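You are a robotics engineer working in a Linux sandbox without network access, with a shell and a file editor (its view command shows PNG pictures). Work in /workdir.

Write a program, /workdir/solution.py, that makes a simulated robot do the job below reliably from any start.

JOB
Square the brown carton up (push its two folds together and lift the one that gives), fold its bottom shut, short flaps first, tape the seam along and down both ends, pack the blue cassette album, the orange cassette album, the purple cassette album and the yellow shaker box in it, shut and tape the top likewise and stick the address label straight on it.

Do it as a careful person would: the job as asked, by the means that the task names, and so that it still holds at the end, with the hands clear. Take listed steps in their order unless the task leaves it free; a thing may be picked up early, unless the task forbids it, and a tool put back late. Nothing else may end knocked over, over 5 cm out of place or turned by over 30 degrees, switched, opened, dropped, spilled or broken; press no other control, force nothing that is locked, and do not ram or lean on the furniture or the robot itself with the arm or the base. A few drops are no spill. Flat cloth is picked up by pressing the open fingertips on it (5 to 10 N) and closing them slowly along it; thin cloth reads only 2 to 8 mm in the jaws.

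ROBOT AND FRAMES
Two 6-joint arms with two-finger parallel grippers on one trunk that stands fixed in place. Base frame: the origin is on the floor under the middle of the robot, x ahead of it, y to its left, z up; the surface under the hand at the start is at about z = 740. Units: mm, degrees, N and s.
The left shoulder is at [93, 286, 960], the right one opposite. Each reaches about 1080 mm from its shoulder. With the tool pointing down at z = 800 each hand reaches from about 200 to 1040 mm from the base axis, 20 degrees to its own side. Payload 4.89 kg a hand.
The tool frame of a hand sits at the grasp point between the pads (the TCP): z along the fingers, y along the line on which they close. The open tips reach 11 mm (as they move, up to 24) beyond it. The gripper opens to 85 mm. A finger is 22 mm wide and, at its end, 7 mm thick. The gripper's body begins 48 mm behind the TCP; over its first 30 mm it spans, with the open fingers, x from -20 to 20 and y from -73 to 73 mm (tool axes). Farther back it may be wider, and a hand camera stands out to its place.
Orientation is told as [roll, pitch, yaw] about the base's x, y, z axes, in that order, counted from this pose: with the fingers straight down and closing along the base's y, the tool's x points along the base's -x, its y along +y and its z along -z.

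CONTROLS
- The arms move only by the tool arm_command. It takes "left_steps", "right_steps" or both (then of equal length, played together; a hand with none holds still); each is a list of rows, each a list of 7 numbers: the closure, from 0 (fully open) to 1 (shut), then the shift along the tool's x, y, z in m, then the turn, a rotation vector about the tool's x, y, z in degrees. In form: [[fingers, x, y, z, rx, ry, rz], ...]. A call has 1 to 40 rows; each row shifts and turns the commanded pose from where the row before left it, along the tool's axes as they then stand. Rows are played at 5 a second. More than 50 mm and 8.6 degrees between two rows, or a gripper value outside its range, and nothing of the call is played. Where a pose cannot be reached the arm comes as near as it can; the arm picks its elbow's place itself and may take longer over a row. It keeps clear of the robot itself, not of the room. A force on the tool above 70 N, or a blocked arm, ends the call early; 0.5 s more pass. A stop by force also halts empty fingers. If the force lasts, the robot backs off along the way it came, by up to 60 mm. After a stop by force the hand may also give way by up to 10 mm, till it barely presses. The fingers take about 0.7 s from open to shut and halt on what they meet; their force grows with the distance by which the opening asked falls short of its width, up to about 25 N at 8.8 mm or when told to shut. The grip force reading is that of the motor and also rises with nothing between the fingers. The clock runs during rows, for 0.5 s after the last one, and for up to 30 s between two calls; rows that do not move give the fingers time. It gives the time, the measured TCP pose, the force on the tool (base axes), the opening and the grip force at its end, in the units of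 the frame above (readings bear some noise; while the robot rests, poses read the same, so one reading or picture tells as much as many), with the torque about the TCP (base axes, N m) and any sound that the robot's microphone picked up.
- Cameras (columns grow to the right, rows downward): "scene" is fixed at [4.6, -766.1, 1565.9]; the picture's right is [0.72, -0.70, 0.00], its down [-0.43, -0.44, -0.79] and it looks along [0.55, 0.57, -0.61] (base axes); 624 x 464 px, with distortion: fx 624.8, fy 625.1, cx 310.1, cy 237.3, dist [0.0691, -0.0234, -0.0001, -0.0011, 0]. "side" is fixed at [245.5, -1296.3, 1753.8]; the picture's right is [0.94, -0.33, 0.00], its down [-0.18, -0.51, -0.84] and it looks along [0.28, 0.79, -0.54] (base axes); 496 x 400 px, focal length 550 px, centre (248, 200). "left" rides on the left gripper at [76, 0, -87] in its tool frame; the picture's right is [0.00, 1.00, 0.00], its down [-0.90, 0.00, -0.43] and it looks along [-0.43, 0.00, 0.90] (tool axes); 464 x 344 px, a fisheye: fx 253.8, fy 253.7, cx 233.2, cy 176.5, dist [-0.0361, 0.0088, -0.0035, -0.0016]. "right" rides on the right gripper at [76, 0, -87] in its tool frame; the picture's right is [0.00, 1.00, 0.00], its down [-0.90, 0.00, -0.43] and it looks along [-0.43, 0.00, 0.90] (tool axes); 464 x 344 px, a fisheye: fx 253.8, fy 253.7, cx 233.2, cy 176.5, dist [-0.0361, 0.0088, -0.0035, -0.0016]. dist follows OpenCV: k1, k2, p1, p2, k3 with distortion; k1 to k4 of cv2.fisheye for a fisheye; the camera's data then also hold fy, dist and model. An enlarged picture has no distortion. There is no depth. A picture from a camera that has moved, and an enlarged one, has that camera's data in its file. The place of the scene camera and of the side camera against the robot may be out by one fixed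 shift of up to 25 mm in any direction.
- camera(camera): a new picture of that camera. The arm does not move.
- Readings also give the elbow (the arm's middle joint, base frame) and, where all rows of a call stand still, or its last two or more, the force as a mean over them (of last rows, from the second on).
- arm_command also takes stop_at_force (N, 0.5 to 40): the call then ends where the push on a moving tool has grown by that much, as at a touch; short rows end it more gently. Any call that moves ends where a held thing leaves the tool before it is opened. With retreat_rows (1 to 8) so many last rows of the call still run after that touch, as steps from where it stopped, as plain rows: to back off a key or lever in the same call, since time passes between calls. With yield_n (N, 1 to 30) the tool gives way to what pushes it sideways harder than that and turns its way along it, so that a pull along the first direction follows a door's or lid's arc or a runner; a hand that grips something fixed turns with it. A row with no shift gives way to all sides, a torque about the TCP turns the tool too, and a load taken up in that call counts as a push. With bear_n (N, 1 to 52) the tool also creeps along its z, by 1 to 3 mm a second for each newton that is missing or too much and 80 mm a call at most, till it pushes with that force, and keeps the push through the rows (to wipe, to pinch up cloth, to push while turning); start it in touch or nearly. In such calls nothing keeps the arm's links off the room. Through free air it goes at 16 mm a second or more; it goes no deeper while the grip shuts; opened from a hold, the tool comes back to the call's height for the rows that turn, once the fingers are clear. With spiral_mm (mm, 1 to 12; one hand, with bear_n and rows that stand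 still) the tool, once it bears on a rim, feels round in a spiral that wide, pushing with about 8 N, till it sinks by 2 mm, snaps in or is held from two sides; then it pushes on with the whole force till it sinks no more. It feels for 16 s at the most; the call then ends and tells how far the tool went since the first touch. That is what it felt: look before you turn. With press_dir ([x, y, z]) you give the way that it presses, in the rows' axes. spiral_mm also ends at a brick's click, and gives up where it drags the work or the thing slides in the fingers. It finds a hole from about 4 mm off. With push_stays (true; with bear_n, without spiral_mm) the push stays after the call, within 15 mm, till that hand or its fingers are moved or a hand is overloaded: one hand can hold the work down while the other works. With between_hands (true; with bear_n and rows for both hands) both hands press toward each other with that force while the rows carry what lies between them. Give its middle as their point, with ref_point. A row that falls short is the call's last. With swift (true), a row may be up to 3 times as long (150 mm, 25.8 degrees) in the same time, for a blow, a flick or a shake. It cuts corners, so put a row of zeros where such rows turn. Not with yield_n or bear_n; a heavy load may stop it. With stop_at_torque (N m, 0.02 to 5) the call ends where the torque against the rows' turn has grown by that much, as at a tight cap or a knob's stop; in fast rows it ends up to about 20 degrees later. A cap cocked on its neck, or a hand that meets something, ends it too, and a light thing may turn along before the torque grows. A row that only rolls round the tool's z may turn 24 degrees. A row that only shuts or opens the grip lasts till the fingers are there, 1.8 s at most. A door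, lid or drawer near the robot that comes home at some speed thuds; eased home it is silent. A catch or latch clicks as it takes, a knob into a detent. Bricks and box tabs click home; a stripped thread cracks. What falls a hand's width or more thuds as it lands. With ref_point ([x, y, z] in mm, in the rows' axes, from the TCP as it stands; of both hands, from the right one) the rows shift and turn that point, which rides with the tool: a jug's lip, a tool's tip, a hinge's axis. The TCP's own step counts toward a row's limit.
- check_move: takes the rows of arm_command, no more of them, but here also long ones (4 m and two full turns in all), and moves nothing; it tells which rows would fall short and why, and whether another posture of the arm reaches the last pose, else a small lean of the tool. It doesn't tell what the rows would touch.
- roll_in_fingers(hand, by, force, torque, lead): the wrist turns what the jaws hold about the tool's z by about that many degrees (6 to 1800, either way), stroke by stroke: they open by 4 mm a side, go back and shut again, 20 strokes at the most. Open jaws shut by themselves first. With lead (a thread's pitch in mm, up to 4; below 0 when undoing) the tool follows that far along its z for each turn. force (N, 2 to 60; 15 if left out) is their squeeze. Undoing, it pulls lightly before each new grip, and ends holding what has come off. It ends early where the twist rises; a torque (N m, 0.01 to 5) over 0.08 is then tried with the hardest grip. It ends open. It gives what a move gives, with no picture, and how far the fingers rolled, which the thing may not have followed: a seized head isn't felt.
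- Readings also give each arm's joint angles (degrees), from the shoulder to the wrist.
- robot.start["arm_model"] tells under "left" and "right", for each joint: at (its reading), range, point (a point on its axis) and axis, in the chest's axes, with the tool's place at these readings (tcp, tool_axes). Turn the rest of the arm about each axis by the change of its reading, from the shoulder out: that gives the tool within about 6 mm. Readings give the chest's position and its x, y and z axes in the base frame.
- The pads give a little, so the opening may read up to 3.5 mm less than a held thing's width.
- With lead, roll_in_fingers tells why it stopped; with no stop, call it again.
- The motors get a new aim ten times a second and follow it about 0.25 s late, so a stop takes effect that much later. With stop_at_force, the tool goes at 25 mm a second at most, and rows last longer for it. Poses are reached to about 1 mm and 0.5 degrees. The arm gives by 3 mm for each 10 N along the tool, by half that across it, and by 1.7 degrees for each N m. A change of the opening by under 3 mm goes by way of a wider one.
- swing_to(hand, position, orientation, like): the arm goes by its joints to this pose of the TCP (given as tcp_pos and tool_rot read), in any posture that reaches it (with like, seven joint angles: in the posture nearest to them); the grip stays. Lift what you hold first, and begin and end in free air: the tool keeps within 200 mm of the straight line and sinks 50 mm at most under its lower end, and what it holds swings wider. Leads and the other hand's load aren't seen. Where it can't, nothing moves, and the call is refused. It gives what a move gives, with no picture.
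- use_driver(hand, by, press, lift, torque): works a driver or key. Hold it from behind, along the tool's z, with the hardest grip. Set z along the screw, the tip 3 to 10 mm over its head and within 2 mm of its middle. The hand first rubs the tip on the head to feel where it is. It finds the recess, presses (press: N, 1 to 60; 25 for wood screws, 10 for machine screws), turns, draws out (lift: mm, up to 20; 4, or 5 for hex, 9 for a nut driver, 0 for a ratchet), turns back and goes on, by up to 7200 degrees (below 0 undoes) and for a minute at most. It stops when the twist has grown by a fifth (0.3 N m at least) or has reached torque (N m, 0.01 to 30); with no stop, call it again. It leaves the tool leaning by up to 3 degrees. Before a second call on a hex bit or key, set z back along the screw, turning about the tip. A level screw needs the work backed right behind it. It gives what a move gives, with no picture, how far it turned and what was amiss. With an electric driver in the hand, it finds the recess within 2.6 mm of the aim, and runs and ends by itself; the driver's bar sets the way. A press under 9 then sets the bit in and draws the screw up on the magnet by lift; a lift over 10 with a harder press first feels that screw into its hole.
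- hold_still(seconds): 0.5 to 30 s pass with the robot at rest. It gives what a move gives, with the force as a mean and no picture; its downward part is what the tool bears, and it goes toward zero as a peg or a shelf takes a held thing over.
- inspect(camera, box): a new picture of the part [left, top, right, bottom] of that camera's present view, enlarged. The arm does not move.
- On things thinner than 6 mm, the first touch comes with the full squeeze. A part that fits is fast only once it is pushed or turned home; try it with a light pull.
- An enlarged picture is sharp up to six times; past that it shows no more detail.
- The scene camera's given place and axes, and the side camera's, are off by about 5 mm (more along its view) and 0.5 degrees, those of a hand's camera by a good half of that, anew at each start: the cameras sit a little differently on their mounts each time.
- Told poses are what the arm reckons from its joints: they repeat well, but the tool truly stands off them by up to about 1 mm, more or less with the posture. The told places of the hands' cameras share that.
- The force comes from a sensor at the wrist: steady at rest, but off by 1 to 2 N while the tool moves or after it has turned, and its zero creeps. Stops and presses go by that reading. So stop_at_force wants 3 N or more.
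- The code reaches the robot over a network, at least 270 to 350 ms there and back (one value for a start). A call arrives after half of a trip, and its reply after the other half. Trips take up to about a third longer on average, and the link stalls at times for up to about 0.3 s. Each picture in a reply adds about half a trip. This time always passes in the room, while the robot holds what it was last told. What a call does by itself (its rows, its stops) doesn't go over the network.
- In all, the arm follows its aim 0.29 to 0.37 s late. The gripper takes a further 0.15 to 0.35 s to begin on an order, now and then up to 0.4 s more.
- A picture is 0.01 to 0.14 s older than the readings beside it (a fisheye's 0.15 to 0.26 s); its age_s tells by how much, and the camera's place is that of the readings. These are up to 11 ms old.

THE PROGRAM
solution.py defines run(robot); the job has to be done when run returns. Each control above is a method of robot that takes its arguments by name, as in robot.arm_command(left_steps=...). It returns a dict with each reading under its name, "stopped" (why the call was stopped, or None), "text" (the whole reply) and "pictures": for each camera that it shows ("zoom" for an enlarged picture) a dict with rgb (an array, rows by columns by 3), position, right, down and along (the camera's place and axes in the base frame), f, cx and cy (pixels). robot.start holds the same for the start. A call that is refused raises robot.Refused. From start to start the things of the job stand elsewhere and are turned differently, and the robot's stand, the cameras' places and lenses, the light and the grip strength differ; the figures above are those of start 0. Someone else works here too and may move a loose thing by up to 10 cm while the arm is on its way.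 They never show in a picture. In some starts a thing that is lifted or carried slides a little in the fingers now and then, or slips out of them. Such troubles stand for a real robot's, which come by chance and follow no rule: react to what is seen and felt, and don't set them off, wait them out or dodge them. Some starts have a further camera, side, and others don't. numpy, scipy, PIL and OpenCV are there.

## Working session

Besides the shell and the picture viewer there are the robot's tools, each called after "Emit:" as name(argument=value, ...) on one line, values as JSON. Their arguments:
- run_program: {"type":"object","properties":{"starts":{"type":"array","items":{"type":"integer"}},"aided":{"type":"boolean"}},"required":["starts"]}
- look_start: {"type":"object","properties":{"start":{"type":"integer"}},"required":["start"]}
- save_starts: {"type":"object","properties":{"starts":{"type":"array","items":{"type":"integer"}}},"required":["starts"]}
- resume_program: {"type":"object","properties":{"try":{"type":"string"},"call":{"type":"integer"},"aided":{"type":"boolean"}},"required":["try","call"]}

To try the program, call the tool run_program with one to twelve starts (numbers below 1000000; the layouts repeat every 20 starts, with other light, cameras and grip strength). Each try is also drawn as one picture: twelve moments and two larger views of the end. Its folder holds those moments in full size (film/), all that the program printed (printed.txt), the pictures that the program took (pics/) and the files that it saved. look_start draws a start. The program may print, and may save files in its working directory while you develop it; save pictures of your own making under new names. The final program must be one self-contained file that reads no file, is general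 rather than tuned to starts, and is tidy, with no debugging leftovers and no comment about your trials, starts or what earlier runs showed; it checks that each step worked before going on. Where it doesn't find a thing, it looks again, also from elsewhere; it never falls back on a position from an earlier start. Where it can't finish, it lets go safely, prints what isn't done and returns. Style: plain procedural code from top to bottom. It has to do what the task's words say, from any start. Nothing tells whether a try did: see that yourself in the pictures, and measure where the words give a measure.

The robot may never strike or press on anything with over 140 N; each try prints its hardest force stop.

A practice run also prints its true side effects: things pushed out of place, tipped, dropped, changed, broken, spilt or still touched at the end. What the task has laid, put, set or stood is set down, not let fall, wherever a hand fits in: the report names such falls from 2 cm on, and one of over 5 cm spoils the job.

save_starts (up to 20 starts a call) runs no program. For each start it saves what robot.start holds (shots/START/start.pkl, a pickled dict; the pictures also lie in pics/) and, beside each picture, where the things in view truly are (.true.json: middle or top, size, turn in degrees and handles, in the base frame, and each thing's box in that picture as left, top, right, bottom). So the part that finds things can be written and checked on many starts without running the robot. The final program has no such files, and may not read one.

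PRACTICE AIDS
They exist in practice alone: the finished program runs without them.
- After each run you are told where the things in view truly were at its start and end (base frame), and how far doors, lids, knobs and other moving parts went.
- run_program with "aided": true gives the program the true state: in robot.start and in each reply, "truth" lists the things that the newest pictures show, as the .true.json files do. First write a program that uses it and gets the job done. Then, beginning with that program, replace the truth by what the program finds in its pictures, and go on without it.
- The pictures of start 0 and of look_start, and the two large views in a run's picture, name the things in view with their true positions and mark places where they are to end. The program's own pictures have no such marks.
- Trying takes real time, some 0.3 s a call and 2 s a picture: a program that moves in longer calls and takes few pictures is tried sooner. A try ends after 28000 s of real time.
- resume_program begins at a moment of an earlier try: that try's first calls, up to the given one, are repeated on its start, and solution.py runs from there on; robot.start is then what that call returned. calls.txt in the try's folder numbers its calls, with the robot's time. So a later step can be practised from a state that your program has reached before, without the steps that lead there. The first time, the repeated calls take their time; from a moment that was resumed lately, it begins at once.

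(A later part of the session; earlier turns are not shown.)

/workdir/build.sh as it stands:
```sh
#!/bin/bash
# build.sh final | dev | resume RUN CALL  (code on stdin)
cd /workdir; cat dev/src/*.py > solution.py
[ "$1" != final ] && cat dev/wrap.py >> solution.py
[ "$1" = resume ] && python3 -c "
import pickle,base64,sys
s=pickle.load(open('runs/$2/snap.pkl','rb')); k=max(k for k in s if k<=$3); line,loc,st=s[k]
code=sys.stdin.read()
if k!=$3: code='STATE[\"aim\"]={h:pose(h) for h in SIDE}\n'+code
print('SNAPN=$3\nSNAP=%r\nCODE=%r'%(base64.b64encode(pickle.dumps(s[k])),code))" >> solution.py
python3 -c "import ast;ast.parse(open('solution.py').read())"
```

```bash
cd /workdir && cat dev/src/7_* dev/src/8_* dev/src/9_* dev/wrap.py dev/ed.py
```

```text
# ---------------------------------------------------------------- turning over and packing

# what is packed, its place along the carton, and by how much it leans inward while it is lowered
PACKING = (("blue album", -87, 15), ("orange album", 87, -15), ("purple album", 27, 0), ("yellow shaker", -34, 0))


def turn_over(carton, goal):
    """Squeezes the long walls between the fingertips of both hands and turns the carton upright."""
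    start, end = at_height(carton[0], BENCH + FLAP + WALL / 2), at_height(goal[0], BENCH + 50)
    high = at_height((start + end) / 2, BENCH + 250)

    def hands(middle, t, pitch, roll, gap):
        turn, ways = rot(across(t), -roll), {}
        edge = 11 * np.clip(pitch / 3, -1, 1)
        for hand, side in SIDE.items():
            out = -across(t) * side
            R = frame(-out * cos(pitch) - Z * sin(pitch), x=out * sin(pitch) - Z * cos(pitch))
            touch = out * (WIDTH / 2 + CARD + gap) + Z * (edge - 25)
            ways[hand] = (middle + turn @ (touch - R @ vec(-edge, 0, 11)), turn @ R, 0)
        return ways

    def on_the_way(stage):
        first, last = start + Z * 30, end + Z * 30
        path = np.array([first, 0.4 * first + 0.6 * high, high, high, high, 0.4 * last + 0.6 * high, last])
        *middle, pitch, roll = (np.interp(stage, range(7), values) for values in
                                (*path.T, (55, 30, 12, 0, -12, -30, -50), (0, 12, 45, 90, 135, 168, 180)))
        return hands(vec(*middle), unit(carton[1] + (goal[1] - carton[1]) * stage / 6), pitch, roll, gap)

    travel(**{hand: over(hand, way, BENCH + 260) for hand, way in hands(start, carton[1], 55, 0, 25).items()})
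    move(**hands(start, carton[1], 55, 0, 12), mm=4)
    zero = force("right") - force("left")
    for gap in (-3, -4, -5.5, -7):
        move(**hands(start, carton[1], 55, 0, gap), mm=8)
        squeeze = (force("right") - force("left") - zero) @ across(carton[1]) / 2
        if squeeze > 7:
            break
    require(squeeze > 5, "the carton is not between the hands")
    move(**on_the_way(0), mm=10)
    move(**both([on_the_way(stage) for stage in np.linspace(0, 6, 37)[1:]]), mm=30, deg=8.4)
    move(**both([hands(end, goal[1], -50, 180, opened) for opened in (gap, gap, 25)]), mm=6)
    move(**{hand: shifted(way, Z * 200) for hand, way in hands(end, goal[1], -50, 180, 60).items()})


def item_grasp(name):
    """The tool's position and axes from the middle of an item's foot (x along it), and the gripped width."""
    if "album" in name:
        R = frame(lean(-X, 25)[:, 2], x=X)
        return vec(20, 0, 48) - R[:, 2] * 22.5, R, 38
    return vec(0, 0, 63), lean(X, 0), 52


def easiest(grasps):
    """The left hand's grasp that keeps the arm on its own side. Far out it leans a little, to reach."""
    options = []
    for p, R, closed in grasps:
        for slant in range(-12, 13, 3):
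            leaned = rot(across(R[:, 1]), slant) @ R
            reach = wrist("left", p, leaned)
            cost = np.linalg.norm(reach + R[:, 0] * 40 - vec(560, 400, 0)) + 10 * abs(slant)
            cost += 10 * max(0, np.linalg.norm(reach) - REACH - 10) + 1000 * (tilt_and_yaw("left", p, leaned)[2] < 5)
            options.append((cost, (p, leaned, closed)))
    return min(options, key=lambda option: option[0])[1]


def pick_item(name, guess):
    """Finds an item and lifts it with the left hand."""
    point, R, width = item_grasp(name)
    for _ in range(4):
        guess = find("left", name, guess, 250, height=BENCH + 250)
        turns = [rot(Z, yaw_of(guess[1]) + turn) for turn in range(0, 360, THINGS[name][3])]
        grasp = easiest([(at_height(guess[0], TRAY) + turn @ point, turn @ R, closure(width + 20)) for turn in turns])
        travel(left=over("left", shifted(grasp, Z * 45), BENCH + 200))
        if not move(left=grasp, mm=5, stop_at_force=6):
            grip(left=1)
            if abs(opening("left") - width) < 3:
                STATE["holding"].add("left")
                inward = X * np.clip(850 - grasp[0][0], -100, 0)
                move(left=[shifted(grasp[:2], -grasp[1][:, 2] * 20), shifted(grasp[:2], Z * 90 + inward / 8),
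                           shifted(grasp[:2], Z * 215 + inward)])
                return
            grip(left=grasp[2])
        move(left=shifted(grasp, Z * 100))
    raise RuntimeError(f"the {name} could not be gripped")


def place_item(name, carton, along, slant):
    """Lowers the held item onto the carton's floor and lets go."""
    point, R, width = item_grasp(name)
    t, w = carton[1], across(carton[1])
    foot = at_height(carton[0], TRAY) + t * along
    tilt = rot(w, slant)
    axes = tilt @ rot(Z, yaw_of(w if "album" in name else t))
    if "album" in name:
        corner = t * width / 2 * np.sign(slant)
        foot = foot + w * 10 + corner - tilt @ corner
    down, up = (foot + axes @ point, axes @ R), tilt @ Z
    travel(left=[shifted(down, up * 215), shifted(down, up * 90)], mm=35)
    move(left=shifted(down, up * 14), mm=5, stop_at_force=4)
    move(left=shifted(down, -up * 6), mm=2.5, stop_at_force=3)
    require((pose("left")[0] - down[0]) @ up < 12, f"the {name} met something above the carton's floor")
    STATE["holding"].discard("left")
    grip(left=closure(width + 7))
    move(left=[shifted(down, up * 30), shifted(down, up * 190)], mm=25)


def pack(spot, places):
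    carton = spot
    for name, along, slant in PACKING:
        carton = bring_to(spot, "open top", carton)
        pick_item(name, places[name])
        place_item(name, carton, along, slant)
    return carton


# ---------------------------------------------------------------- the label

THIRD = 38.0  # of the label's length; it bends between its thirds


def label_axes(direction, slope):
    """Along and normal to the label's raised end, and the axes of the tool that pinches it."""
    tilt = rot(across(direction), slope)
    return tilt @ direction, tilt @ Z, frame(tilt @ rot(Z, 70) @ direction, y=tilt @ Z)


def pick_label(guess):
    """Raises the label's free end with the lower finger, pinches it and draws the label off the feeder."""
    for _ in range(3):
        middle, direction = guess = find("right", "label", guess, 220, turn=60, height=BENCH + 200)
        along, normal, R = label_axes(direction, 50)
        side = across(direction)

        def at_end(slope, gap):
            end = middle - direction * THIRD / 2 - rot(side, slope) @ direction * THIRD
            return end + along * 12 - side * 14 - R[:, 2] * 24 + normal * gap / 2, R, closure(gap)

        travel(right=over("right", shifted(at_end(0, 36), Z * 40 - direction * 25), BENCH + 220), mm=30)
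        blocked = move(right=[shifted(at_end(0, 36), -direction * 20), at_end(0, 36)], mm=5, stop_at_force=5)
        if not blocked:
            move(right=[at_end(slope, 36) for slope in (10, 30, 50)] + [at_end(50, gap) for gap in (*range(32, 0, -4), 0, 0, 0)], mm=3)
            move(right=shifted(aim("right"), -along * 40), mm=4)
        move(right=shifted(aim("right"), Z * 90), mm=10)
        if not blocked and opening("right") > 0.15:
            return
    raise RuntimeError("the label could not be gripped")


def stick_label(carton):
    """Lays the label along the carton's top, far end first, and presses each third of it down."""
    t, w = carton[1], across(carton[1])
    middle = carton[0] + w * 38 - t * 3
    along, normal, R = label_axes(-t, 45)
    tips = on_flap(middle - Z * CARD / 2, -t, frame(lean(-t - w, 30)[:, 2], x=-t), SHUT_TIPS)

    def holding(far_slope, middle_slope, gap=0):
        bend = middle - t * 1.5 * THIRD + Z + (rot(-w, far_slope) + rot(-w, middle_slope)) @ t * THIRD
        return bend - along * 26 + w * 14 - R[:, 2] * 24 + normal * gap / 2, R, closure(gap)

    start, above = aim("right")[0], shifted(holding(53, 51), Z * 30)
    travel(right=[(vec(max(start[0], 560), start[1], BENCH + 250), None),
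                  (at_height(carton[0] + vec(20, -135, 0), BENCH + 250), R), above], mm=25)
    move(right=[holding(*slopes) for slopes in ((53, 51), (53, 51), (30, 40), (15, 30), (0, 18))], mm=5)
    travel(left=over("left", tips(90, -THIRD, 20), BENCH + 200))
    hold_down(tips(90, -THIRD), 7)
    move(right=[holding(0, 18, gap) for gap in (4, 8, 12, 16, 16, 16)])
    move(right=shifted(aim("right"), -along * 30 - normal * 3), mm=3)
    move(right=shifted(aim("right"), Z * 50 - R[:, 2] * 90), mm=15)
    for spot in (0, THIRD):
        move(left=tips(90, spot - THIRD, 12), mm=6)
        hold_down(tips(90, spot), 7)
    travel(left=tips(90, THIRD, 100), right=aside("right"))


# ---------------------------------------------------------------- the job

def run(robot):
    STATE.update(robot=robot, readings=robot.start, heard="", holding=set(),
                 mount={hand: np.zeros(6) for hand in SIDE}, grip=dict.fromkeys(SIDE, 0))
    STATE["aim"] = {hand: pose(hand) for hand in SIDE}
    places, bench = survey()
    opened = square_up(places, bench)
    spot = work_place(bench)
    stand_up(opened, spot[0])
    carton = shut("bottom", spot, (spot[0], Y))
    tape(carton, places)
    carton = find_carton("left", "shut bottom", carton)
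    turn_over(carton, spot)
    carton = pack(spot, places)
    carton = shut("top", spot, carton)
    tape(carton, places)
    pick_label(places["label"])
    carton = find_carton("left", "shut top", carton)
    travel(left=aside("left"))
    stick_label(carton)
    find_carton("left", "shut top", carton)
    travel(left=aside("left"))

# ---------------------------------------------------------------- dev only
import sys, pickle, traceback, base64, copy
np.set_printoptions(precision=1, suppress=True, linewidth=200)
DEV = dict(n=0, log=[], T={}, snap={}, line=0)
def LOG(*a): DEV['log'].append(' '.join(str(x) for x in a))
def where():
    f = sys._getframe(2); out = []
    while f:
        n = f.f_code.co_name
        if n == JOB:
            if f.f_lineno != DEV['line']:
                DEV['line'] = f.f_lineno
                DEV['snap'][DEV['n']] = (f.f_lineno, copy.deepcopy({k: v for k, v in f.f_locals.items() if k not in ('robot', 'bench')}), copy.deepcopy({k: v for k, v in STATE.items() if k not in ('robot', 'readings')}))
                LOG('== after call', DEV['n'], 'line', f.f_lineno, out[-1:] )
            break
        if n not in ('move', 'travel', 'look', 'picture', 'grip', '<listcomp>'): out.append('%s:%d' % (n, f.f_lineno))
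        f = f.f_back
    return '<'.join(out[:2])
_call = call
def call(control, **k):
    w = where(); r = _call(control, **k); DEV['n'] += 1
    if control == 'camera':
        for t in r.get('truth') or []: DEV['T'][t['name']] = dict(t, n=DEV['n'])
    if control == 'arm_command':
        LOG(DEV['n'], '%.0fs' % r['clock'], w, *['%s%s F%s o%.1f' % (h[0], np.int32(np.round(r[h + '_tcp_pos'])), force(h), opening(h)) for h in SIDE if h + '_steps' in k],
            *[l[:150] for l in r['text'].splitlines() if re.match('heard|stopped|.*out of reach', l)])
    elif control == 'camera': LOG(DEV['n'], 'pic', k['camera'], w)
    return r
def true_place(name):
    T = {k: t for k, t in DEV['T'].items() if t['n'] > DEV['n'] - 2 or DEV['n'] < 25}; c = lambda n: vec(*T[n]['centre']); B = 'brown carton'
    if name == 'flat carton': return c(B) + 77 * heading(T[B]['yaw']), T[B]['yaw']
    if name == 'opened carton': return c(B + ' back wall'), T[B]['yaw']
    if name == 'tape gun': return vec(*T['red tape gun']['handles'][0]), T['red tape gun']['yaw']
    if 'label' in name: return c('address label'), T['address label']['yaw'] + 90
    if name[:4] in ('open', 'shut'):
        a, b = (B + ' left wall', B + ' right wall') if B + ' left wall' in T and B + ' right wall' in T else (B, B + ' back wall')
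        return (c(a) + c(b)) / 2, T[B]['yaw'] if B in T else yaw_of(c(a) - c(b))
    n = [k for k in T if k.startswith(name.split()[0]) and 'plug' not in k][0]; return c(n), T[n]['yaw']
def spy(name, report):
    f = globals()[name]
    def g(*a, **k):
        r = f(*a, **k)
        try: report(r, *a)
        except Exception as e: LOG('   spy', name, repr(e))
        return r
    globals()[name] = g
spy('search', lambda r, *a: DEV.update(score=r[1])); spy('fit', lambda r, *a: DEV.update(share=r[1], last=r[0]))
def rep_locate(r, pics, name, *a):
    p = r or DEV['last']; err = ''
    try: c, y = true_place(name); err = 'err %s %.1f' % ((p[0] - c)[:2], wrap(yaw_of(p[1]) - y, 90))
    except (KeyError, IndexError): pass
    ang = ' '.join('%s%.0f' % (''.join(w[0] for w in n.split()[2:4]), t['now']) for n, t in sorted(DEV['T'].items()) if 'now' in t and t['n'] > DEV['n'] - 2) if THINGS[name][0] == 'brown' and name[0] != 'f' else ''
    LOG('   LOC', name, 'ok' if r else 'NONE', p[0][:2], '%.1f s%.2f q%.2f' % (yaw_of(p[1]), DEV['score'], DEV['share']), err, ang)
spy('locate', rep_locate)
def rep_grasp(r):
    s = 'None'
    if r: s = '%s tau %.1f' % (r[0], np.degrees(np.arctan2(r[1][0, 2], -r[1][2, 2])))
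    g = DEV['T'].get('red tape gun')
    if g:
        p, R = pose('right'); h = R.T @ (vec(*g['handles'][0]) - p); d = R.T @ (vec(*g['centre']) - p) - h; tau = np.arctan2(d[2], d[0])
        s += ' true u %.1f w %.1f tau %.1f' % (-h @ vec(np.cos(tau), 0, np.sin(tau)), -h @ vec(np.sin(tau), 0, -np.cos(tau)), np.degrees(tau))
    LOG('   GRASP', s)
spy('see_grasp', rep_grasp); spy('calibrate', lambda *a: LOG('   MOUNT', STATE['mount'])); spy('map_bench', lambda r, *a: cv2.imwrite('bench.png', np.uint8(np.clip(r[1] * 4 + 60 * (r[1] > 0), 0, 255))))
for _n in [n for n in globals() if n.startswith('is_') or n in ('roomy_place', 'work_place')]: spy(_n, lambda r, *a, n=_n: LOG('   ' + n.upper(), r))
JOB = 'do_job' if 'do_job' in globals() else 'run'
_run = run
def run(robot):
    try:
        if 'SNAP' in globals():
            line, loc, st = pickle.loads(base64.b64decode(SNAP)); STATE.update(st, robot=robot, readings=robot.start); DEV['n'] = SNAPN
            exec(CODE, globals(), loc)
        else: _run(robot)
    except Exception as e:
        print('FAIL after call', DEV['n'], repr(e)[:200], ['%s:%d' % (f.name, f.lineno) for f in traceback.extract_tb(e.__traceback__)][1:])
    print('calls', DEV['n'], 'clock', STATE['readings'].get('clock'))
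    open('log.txt', 'w').write('\n'.join(DEV['log']) + '\n'); pickle.dump(DEV['snap'], open('snap.pkl', 'wb'))
import glob
def rep(a,b,n=1):
    hits=[f for f in glob.glob('/workdir/dev/src/*.py') if a in open(f).read()]
    assert hits,('NOT FOUND',a[:60])
    tot=sum(open(f).read().count(a) for f in hits); assert n==0 or tot==n,('COUNT',tot,a[:60])
    for f in hits: s=open(f).read(); open(f,'w').write(s.replace(a,b))
def fn(name,new):
    """replace a whole top-level function"""
    import re
    for f in glob.glob('/workdir/dev/src/*.py'):
        s=open(f).read(); m=re.search(r'^def %s\(.*?(?=^\S|\Z)'%name,s,re.S|re.M)
        if m: open(f,'w').write(s[:m.start()]+(new.strip('\n')+'\n\n\n' if new.strip() else '')+s[m.end():]); return
    raise Exception('no function '+name)
```

```bash
cd /workdir && ./build.sh dev && cat dev/off.py && nproc && free -g
```

```text
"""offline reach check of dev/src over the layouts: python3 dev/off.py [starts]"""
import sys,glob,warnings,pickle,os; warnings.simplefilter('ignore'); sys.path.insert(0,'/workdir/dev')
import numpy as np, lay, fake, grid, inspect
src=''.join(open(f).read() for f in sorted(glob.glob('/workdir/dev/src/*.py')))
LOW=('arm_command','move','travel','grip','look','call','press','hold_down','stroke','find','find_carton','flag')
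def flag(s,kind,val,info=''):
    f=sys._getframe(1)
    while f.f_code.co_name in LOW: f=f.f_back
    k=(f.f_code.co_name,f.f_lineno,kind)
    if k not in s.log or val<s.log[k][0]: s.log[k]=(val,info)
fake.Fake.flag=flag
def worst(log):
    w={}
    for k,v in log.items():
        if (k[0],k[2]) not in w or v[0]<w[k[0],k[2]][1][0]: w[k[0],k[2]]=(k,v)
    return [x for x in w.values() if not('hits' in x[0][2] and x[1][0]>3)]
def one(s):
    G={}; exec(compile(src,'sol','exec'),G); globals().update({k:v for k,v in G.items() if k[0]!='_'})
    L=lay.layout(s); T=L['T']; c=at_height(L['c'],748); e=heading(L['yaw'])
    def mk(h):
        p=grid.load(f'/workdir/shots/{s}/pics/000_{h}.png'); p.update(hand=h,axes=np.column_stack([p['right'],p['down'],p['along']]),smooth=cv2.GaussianBlur(np.float32(p['rgb'])/255,(0,0),.8)); return p
    STATE['mount']={h:np.zeros(6) for h in SIDE}; pics=[mk('left'),mk('right')]
    lab=T.get('address label'); lab=(vec(*lab['centre']),heading(lab['yaw']+90)) if lab else G['locate'](pics,'label',(c-300*Y,X),300,45)
    E=min(lab[0][0]-110,c[0]-165)
    P={'flat carton':(c,e),'label':lab,'tape gun':(lab[0]-lab[1]*12-across(lab[1])*155,lab[1])}
    boxes=[('feeder',lab[0]+lab[1]*26-38*Z,rot(Z,yaw_of(lab[1])),vec(59,58,37))]
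    for k in range(5): boxes.append(('leaflet',vec(E+395+96,c[1],740+26+53*k),np.eye(3),vec(96-19*(k+.5),260,26)))
    for n,t in T.items():
        if 'album' in n or 'shaker' in n:
            P[n.replace(' cassette','').replace(' box','')]=(vec(*t['centre']),heading(t['yaw'])); boxes.append((n.split()[0],vec(*t['centre']),rot(Z,t['yaw']),vec(*t['size'])/2))
    o=P['orange album']; v=across(o[1])
    for n,k in(('blue album',-74),('purple album',74),('yellow shaker',-152)): P.setdefault(n,(o[0]+v*k,o[1]))
    def bare(pics,g,ring):
        im=np.uint8((g[...,0]>E)&~((g[...,0]>E+395)&(abs(g[...,1]-c[1])<240)))
        for poly in(L['ot'],lay.rect(lab[0]+85*lab[1]-72*across(lab[1]),yaw_of(lab[1]),(340,280))): cv2.fillPoly(im,[np.int32(((poly-g[0,0,:2])/2)[:,::-1].round())],0)
        return im>0
    st={}
    def locate(pics,name,guess,*a):
        if name=='flat carton' and st.get('open'): return None
        p=P.get(name,guess); return at_height(p[0],THINGS[name][2]),p[1]
    def wrapf(n,after):
        f=G[n]
        def g(*a,**k): r=f(*a,**k); after(r,*a); return r
        G[n]=g
    def slid(r,a,b): P['flat carton']=b; st['slide']=((b[0]-a[0])[:2],round(yaw_of(b[1])-yaw_of(a[1])))
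    wrapf('slide_flat',slid); wrapf('open_carton',lambda *a:st.update(open=1)); wrapf('work_place',lambda r,*a:st.update(spot=r[0][:2]))
    def picked(r,n,*a): R.boxes=[b for b in R.boxes if b[0]!=n.split()[0]]
    wrapf('pick_item',picked)
    def force(h):
        f=sys._getframe(1); n=f.f_code.co_name; l=f.f_locals
        if n=='open_carton' and 'zero' in l: return -l['carton'][1]*28*SIDE[h]
        if n=='turn_over' and 'zero' in l: return -across(l['carton'][1])*8*SIDE[h]
        if n=='stroke' and 'zero' in l: return l['out']*7
        return np.zeros(3)
    def opening(h):
        f=sys._getframe(1); n=f.f_code.co_name
        return f.f_locals.get('width') or (22 if n=='stroke' else 4)
    G.update(picture=lambda h:None,calibrate=lambda p:0,search=lambda *a:((c,e),1),locate=locate,bare_bench=bare,force=force,opening=opening,press=lambda *a,**k:0,see_grasp=lambda:gun_grasp(36+s%2*7,47,0))
    G.update({k:(lambda *a,**k:True) for k in G if k.startswith('is_')})
    R=fake.Fake(boxes=boxes); R.q={h:np.array(pickle.load(open(f'/workdir/shots/{s}/start.pkl','rb'))[h+'_joint angles'],float) for h in SIDE}; R.cmd={h:fake.fk(h,R.q[h])[:2] for h in SIDE}; R.start=R.reply()
    G['run'](R)
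    return f"{s} c{c[:2].round()} {L['yaw']} slide {st.get('slide')} spot {st.get('spot')} t{R.t:.0f} n{R.calls}\n"+''.join('    %s:%d %s %s %s\n'%(*k,*v) for k,v in worst(R.log))
if __name__=='__main__':
    open('/tmp/sol.py','w').write(src)
    from multiprocessing import Pool
    with Pool(2) as p:
        for r in p.imap(one,[int(a) for a in sys.argv[1:]] or range(20)): print(r,end='',flush=True)
2
               total        used        free      shared  buff/cache   available
Mem:               3           0           3           0           0           3
Swap:              0           0           0
```

Emit:
run_program(starts=[2,3,13], aided=true)

```text
start 2: the program ran to its end; ended at 804 s after 311 calls; force stops 0; side effects: none; picture: runs/043_start2/film.png
truly, at the start (base frame, mm): brown carton middle [623.0, 153.0, 742.0], turned -95.0 degrees; blue cassette album middle [748.0, 418.0, 780.0], turned 82.0 degrees; brown carton inside top [582.0, 156.0, 821.0], turned -95.0 degrees; orange cassette album middle [675.0, 425.0, 780.0], turned 84.0 degrees; purple cassette album middle [601.0, 432.0, 780.0], turned 86.0 degrees; yellow shaker box middle [827.0, 420.0, 778.0], turned 88.0 degrees; address label middle [558.0, -251.0, 819.0], turned -87.0 degrees; brown carton back bottom flap middle [523.0, 5.0, 751.0], turned to 0.0 degrees (shut 90.0, open 0.0); brown carton back wall middle [611.0, -2.0, 751.0], turned to 178.0 degrees (shut 90.0, open 0.0); label feeder middle [584.0, -250.0, 781.0], turned -87.0 degrees; brown carton back top flap middle [698.0, -9.0, 751.0], turned to 0.0 degrees (shut 90.0, open 0.0); brown carton front bottom flap middle [536.0, 160.0, 742.0], turned to 0.0 degrees (shut 90.0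, open 0.0); brown carton left bottom flap middle [543.0, 197.0, 748.0], turned to 0.0 degrees (shut 90.0, open 0.0); order tray middle [709.0, 422.0, 746.0], turned 84.0 degrees; brown carton left wall middle [627.0, 190.0, 748.0], turned to 2.0 degrees (shut 90.0, open 0.0); brown carton front top flap middle [711.0, 145.0, 742.0], turned to 0.0 degrees (shut 90.0, open 0.0)
truly, at the end (base frame, mm): brown carton middle [594.0, -9.0, 790.0], turned 152.0 degrees; blue cassette album middle [701.0, 11.0, 783.0], turned 62.0 degrees; brown carton inside top [631.0, 61.0, 748.0], turned 152.0 degrees; orange cassette album middle [550.0, 92.0, 783.0], turned 62.0 degrees; yellow shaker box middle [657.0, 49.0, 780.0], turned 152.0 degrees; address label middle [616.0, 25.0, 840.0], turned -118.0 degrees; red tape gun middle [639.0, -389.0, 773.0], turned 6.0 degrees; label feeder middle [584.0, -250.0, 781.0], turned -87.0 degrees; packing tray middle [647.0, -319.0, 744.0], turned -87.0 degrees; order tray middle [709.0, 422.0, 746.0], turned 84.0 degrees; brown carton right top flap middle [562.0, 97.0, 834.0], turned to 89.7 degrees (shut 90.0, open 0.0); brown carton right wall middle [528.0, 116.0, 790.0], turned to 89.7 degrees (shut 90.0, open 0.0); brown carton back top flap middle [649.0, 97.0, 838.0], turned to 89.6 degrees (shut 90.0, open 0.0); brown carton back wall middle [668.0, 131.0, 790.0], turned to 90.3 degrees (shut 90.0, open 0.0)
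truly, parts that move: brown carton back bottom flap turns from 90 (shut) to 0 (open) degrees: 0 at the start, 0 to 90 on the way, 90 at the end; brown carton back wall turns from 90 (shut) to 0 (open) degrees: 178 at the start, 58.5 to 178 on the way, 90.3 at the end; brown carton back top flap turns from 90 (shut) to 0 (open) degrees: 0 at the start, -0.9 to 90.3 on the way, 89.6 at the end; brown carton front bottom flap turns from 90 (shut) to 0 (open) degrees: 0 at the start, -6.3 to 90 on the way, 90 at the end; brown carton left bottom flap turns from 90 (shut) to 0 (open) degrees: 0 at the start, 0 to 89.7 on the way, 89.7 at the end; brown carton left wall turns from 90 (shut) to 0 (open) degrees: 2 at the start, 2 to 121.5 on the way, 89.7 at the end; brown carton front top flap turns from 90 (shut) to 0 (open) degrees: 0 at the start, -1.7 to 90.2 on the way, 89.8 at the end; brown carton left top flap turns from 90 (shut) to 0 (open) degrees: 0 at the start, -0.9 to 90 on the way, 89.7 at the end
calls 311 clock 804.3

start 3: the program ran to its end; ended at 443 s after 171 calls; force stops 0; side effects: to blue is still touched; picture: runs/043_start3/film.png
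truly, at the start (base frame, mm): brown carton middle [678.0, 125.0, 742.0], turned -92.0 degrees; blue cassette album middle [730.0, 383.0, 780.0], turned -7.0 degrees; brown carton inside top [636.0, 127.0, 821.0], turned -92.0 degrees; orange cassette album middle [736.0, 457.0, 780.0], turned -5.0 degrees; purple cassette album middle [742.0, 531.0, 780.0], turned -3.0 degrees; yellow shaker box middle [733.0, 305.0, 778.0], turned -1.0 degrees; address label middle [616.0, -229.0, 819.0], turned -89.0 degrees; brown carton back bottom flap middle [584.0, -26.0, 751.0], turned to 0.0 degrees (shut 90.0, open 0.0); brown carton back wall middle [671.0, -29.0, 751.0], turned to 178.0 degrees (shut 90.0, open 0.0); label feeder middle [642.0, -228.0, 781.0], turned -89.0 degrees; brown carton back top flap middle [759.0, -33.0, 751.0], turned to 0.0 degrees (shut 90.0, open 0.0); order tray middle [733.0, 423.0, 746.0], turned -5.0 degrees; brown carton front bottom flap middle [590.0, 129.0, 742.0], turned to 0.0 degrees (shut 90.0, open 0.0); brown carton left bottom flap middle [596.0, 166.0, 748.0], turned to 0.0 degrees (shut 90.0, open 0.0); brown carton left wall middle [679.0, 163.0, 748.0], turned to 2.0 degrees (shut 90.0, open 0.0); brown carton front top flap middle [765.0, 122.0, 742.0], turned to 0.0 degrees (shut 90.0, open 0.0)
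truly, at the end (base frame, mm): brown carton middle [597.0, -22.0, 790.0], turned 152.0 degrees; blue cassette album middle [692.0, 2.0, 793.0], turned -119.0 degrees; brown carton inside top [633.0, 48.0, 748.0], turned 152.0 degrees; orange cassette album middle [736.0, 457.0, 780.0], turned -5.0 degrees; purple cassette album middle [742.0, 531.0, 780.0], turned -3.0 degrees; yellow shaker box middle [733.0, 305.0, 778.0], turned -1.0 degrees; address label middle [616.0, -229.0, 819.0], turned -89.0 degrees; brown carton left wall middle [736.0, -5.0, 790.0], turned to 89.3 degrees (shut 90.0, open 0.0); brown carton left top flap middle [736.0, -5.0, 874.0], turned to 0.0 degrees (shut 90.0, open 0.0); brown carton left bottom flap middle [701.0, 12.0, 746.0], turned to 89.7 degrees (shut 90.0, open 0.0); brown carton front top flap middle [597.0, -22.0, 878.0], turned to 0.3 degrees (shut 90.0, open 0.0); brown carton front bottom flap middle [615.0, 13.0, 742.0], turned to 89.8 degrees (shut 90.0, open 0.0); brown carton back bottom flap middle [650.0, 84.0, 742.0], turned to 89.9 degrees (shut 90.0, open 0.0); brown carton back wall middle [669.0, 119.0, 790.0], turned to 90.7 degrees (shut 90.0, open 0.0); brown carton back top flap middle [669.0, 119.0, 877.0], turned to 0.6 degrees (shut 90.0, open 0.0); brown carton right wall middle [529.0, 103.0, 790.0], turned to 89.3 degrees (shut 90.0, open 0.0)
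truly, parts that move: brown carton back bottom flap turns from 90 (shut) to 0 (open) degrees: 0 at the start, 0 to 90 on the way, 89.9 at the end; brown carton back wall turns from 90 (shut) to 0 (open) degrees: 178 at the start, 59.2 to 178 on the way, 90.7 at the end; brown carton back top flap turns from 90 (shut) to 0 (open) degrees: 0 at the start, 0 to 2.7 on the way, 0.6 at the end; brown carton front bottom flap turns from 90 (shut) to 0 (open) degrees: 0 at the start, -5.5 to 90 on the way, 89.8 at the end; brown carton left bottom flap turns from 90 (shut) to 0 (open) degrees: 0 at the start, -0.2 to 89.7 on the way, 89.7 at the end; brown carton left wall turns from 90 (shut) to 0 (open) degrees: 2 at the start, 2 to 120.8 on the way, 89.3 at the end; brown carton front top flap turns from 90 (shut) to 0 (open) degrees: 0 at the start, 0 to 2.6 on the way, 0.3 at the end; brown carton left top flap turns from 90 (shut) to 0 (open) degrees: 0 at the start, 0 to 0 on the way, 0 at the end
FAIL after call 171 RuntimeError("the blue album met something above the carton's floor") ['run:1124', 'pack:1047', 'place_item:1036', 'require:89']
calls 171 clock 443.3

start 13: the program ran to its end; ended at 402 s after 150 calls; force stops 0; side effects: none; picture: runs/043_start13/film.png
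truly, at the start (base frame, mm): brown carton middle [515.0, 160.0, 742.0], turned -90.0 degrees; blue cassette album middle [474.0, 419.0, 780.0], turned -97.0 degrees; brown carton inside top [473.0, 160.0, 821.0], turned -90.0 degrees; orange cassette album middle [548.0, 412.0, 780.0], turned -95.0 degrees; purple cassette album middle [622.0, 406.0, 780.0], turned -93.0 degrees; yellow shaker box middle [396.0, 415.0, 778.0], turned -91.0 degrees; address label middle [432.0, -219.0, 819.0], turned -93.0 degrees; brown carton back wall middle [516.0, 5.0, 751.0], turned to 178.0 degrees (shut 90.0, open 0.0); brown carton back top flap middle [603.0, 5.0, 751.0], turned to 0.0 degrees (shut 90.0, open 0.0); brown carton right wall middle [516.0, -33.0, 744.0], turned to 2.0 degrees (shut 90.0, open 0.0); brown carton right top flap middle [600.0, -32.0, 744.0], turned to -0.0 degrees (shut 90.0, open 0.0); brown carton front top flap middle [603.0, 160.0, 742.0], turned to 0.0 degrees (shut 90.0, open 0.0); brown carton left wall middle [515.0, 197.0, 748.0], turned to 2.0 degrees (shut 90.0, open 0.0); brown carton left top flap middle [599.0, 198.0, 748.0], turned to 0.0 degrees (shut 90.0, open 0.0); brown carton back bottom flap middle [428.0, 5.0, 751.0], turned to 0.0 degrees (shut 90.0, open 0.0); brown carton right bottom flap middle [432.0, -33.0, 744.0], turned to -0.0 degrees (shut 90.0, open 0.0)
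truly, at the end (base frame, mm): brown carton middle [514.0, -2.0, 790.0], turned 152.0 degrees; blue cassette album middle [463.0, 369.0, 785.0], turned -81.0 degrees; brown carton inside top [551.0, 68.0, 748.0], turned 152.0 degrees; orange cassette album middle [548.0, 412.0, 780.0], turned -95.0 degrees; purple cassette album middle [622.0, 406.0, 780.0], turned -93.0 degrees; yellow shaker box middle [396.0, 415.0, 778.0], turned -91.0 degrees; address label middle [432.0, -219.0, 819.0], turned -93.0 degrees; order tray middle [514.0, 415.0, 746.0], turned -95.0 degrees; brown carton right top flap middle [447.0, 124.0, 874.0], turned to -0.0 degrees (shut 90.0, open 0.0); brown carton back top flap middle [586.0, 139.0, 877.0], turned to 1.0 degrees (shut 90.0, open 0.0); red tape gun middle [501.0, -363.0, 773.0], turned -2.0 degrees; brown carton right wall middle [447.0, 124.0, 790.0], turned to 88.6 degrees (shut 90.0, open 0.0); brown carton back wall middle [586.0, 140.0, 790.0], turned to 91.4 degrees (shut 90.0, open 0.0); packing tray middle [513.0, -295.0, 744.0], turned -93.0 degrees; label feeder middle [458.0, -220.0, 781.0], turned -93.0 degrees; brown carton right bottom flap middle [482.0, 106.0, 746.0], turned to 89.7 degrees (shut 90.0, open 0.0)
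truly, parts that move: brown carton back wall turns from 90 (shut) to 0 (open) degrees: 178 at the start, 59.2 to 178 on the way, 91.4 at the end; brown carton back top flap turns from 90 (shut) to 0 (open) degrees: 0 at the start, 0 to 1.9 on the way, 1 at the end; brown carton right wall turns from 90 (shut) to 0 (open) degrees: 2 at the start, 2 to 120.8 on the way, 88.6 at the end; brown carton right top flap turns from 90 (shut) to 0 (open) degrees: -0 at the start, -0 to -0 on the way, -0 at the end; brown carton front top flap turns from 90 (shut) to 0 (open) degrees: 0 at the start, 0 to 2.2 on the way, 0.4 at the end; brown carton left wall turns from 90 (shut) to 0 (open) degrees: 2 at the start, 2 to 120.8 on the way, 88.6 at the end; brown carton left top flap turns from 90 (shut) to 0 (open) degrees: 0 at the start, 0 to 0 on the way, 0 at the end; brown carton back bottom flap turns from 90 (shut) to 0 (open) degrees: 0 at the start, -1.1 to 90.3 on the way, 89.9 at the end
FAIL after call 150 RuntimeError('stopped in row 9 (left hand): the held thing left the tool; the commanded pose is now the measured one') ['run:1124', 'pack:1046', 'pick_item:1014', 'move:165', 'require:89']
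calls 150 clock 402.0
```

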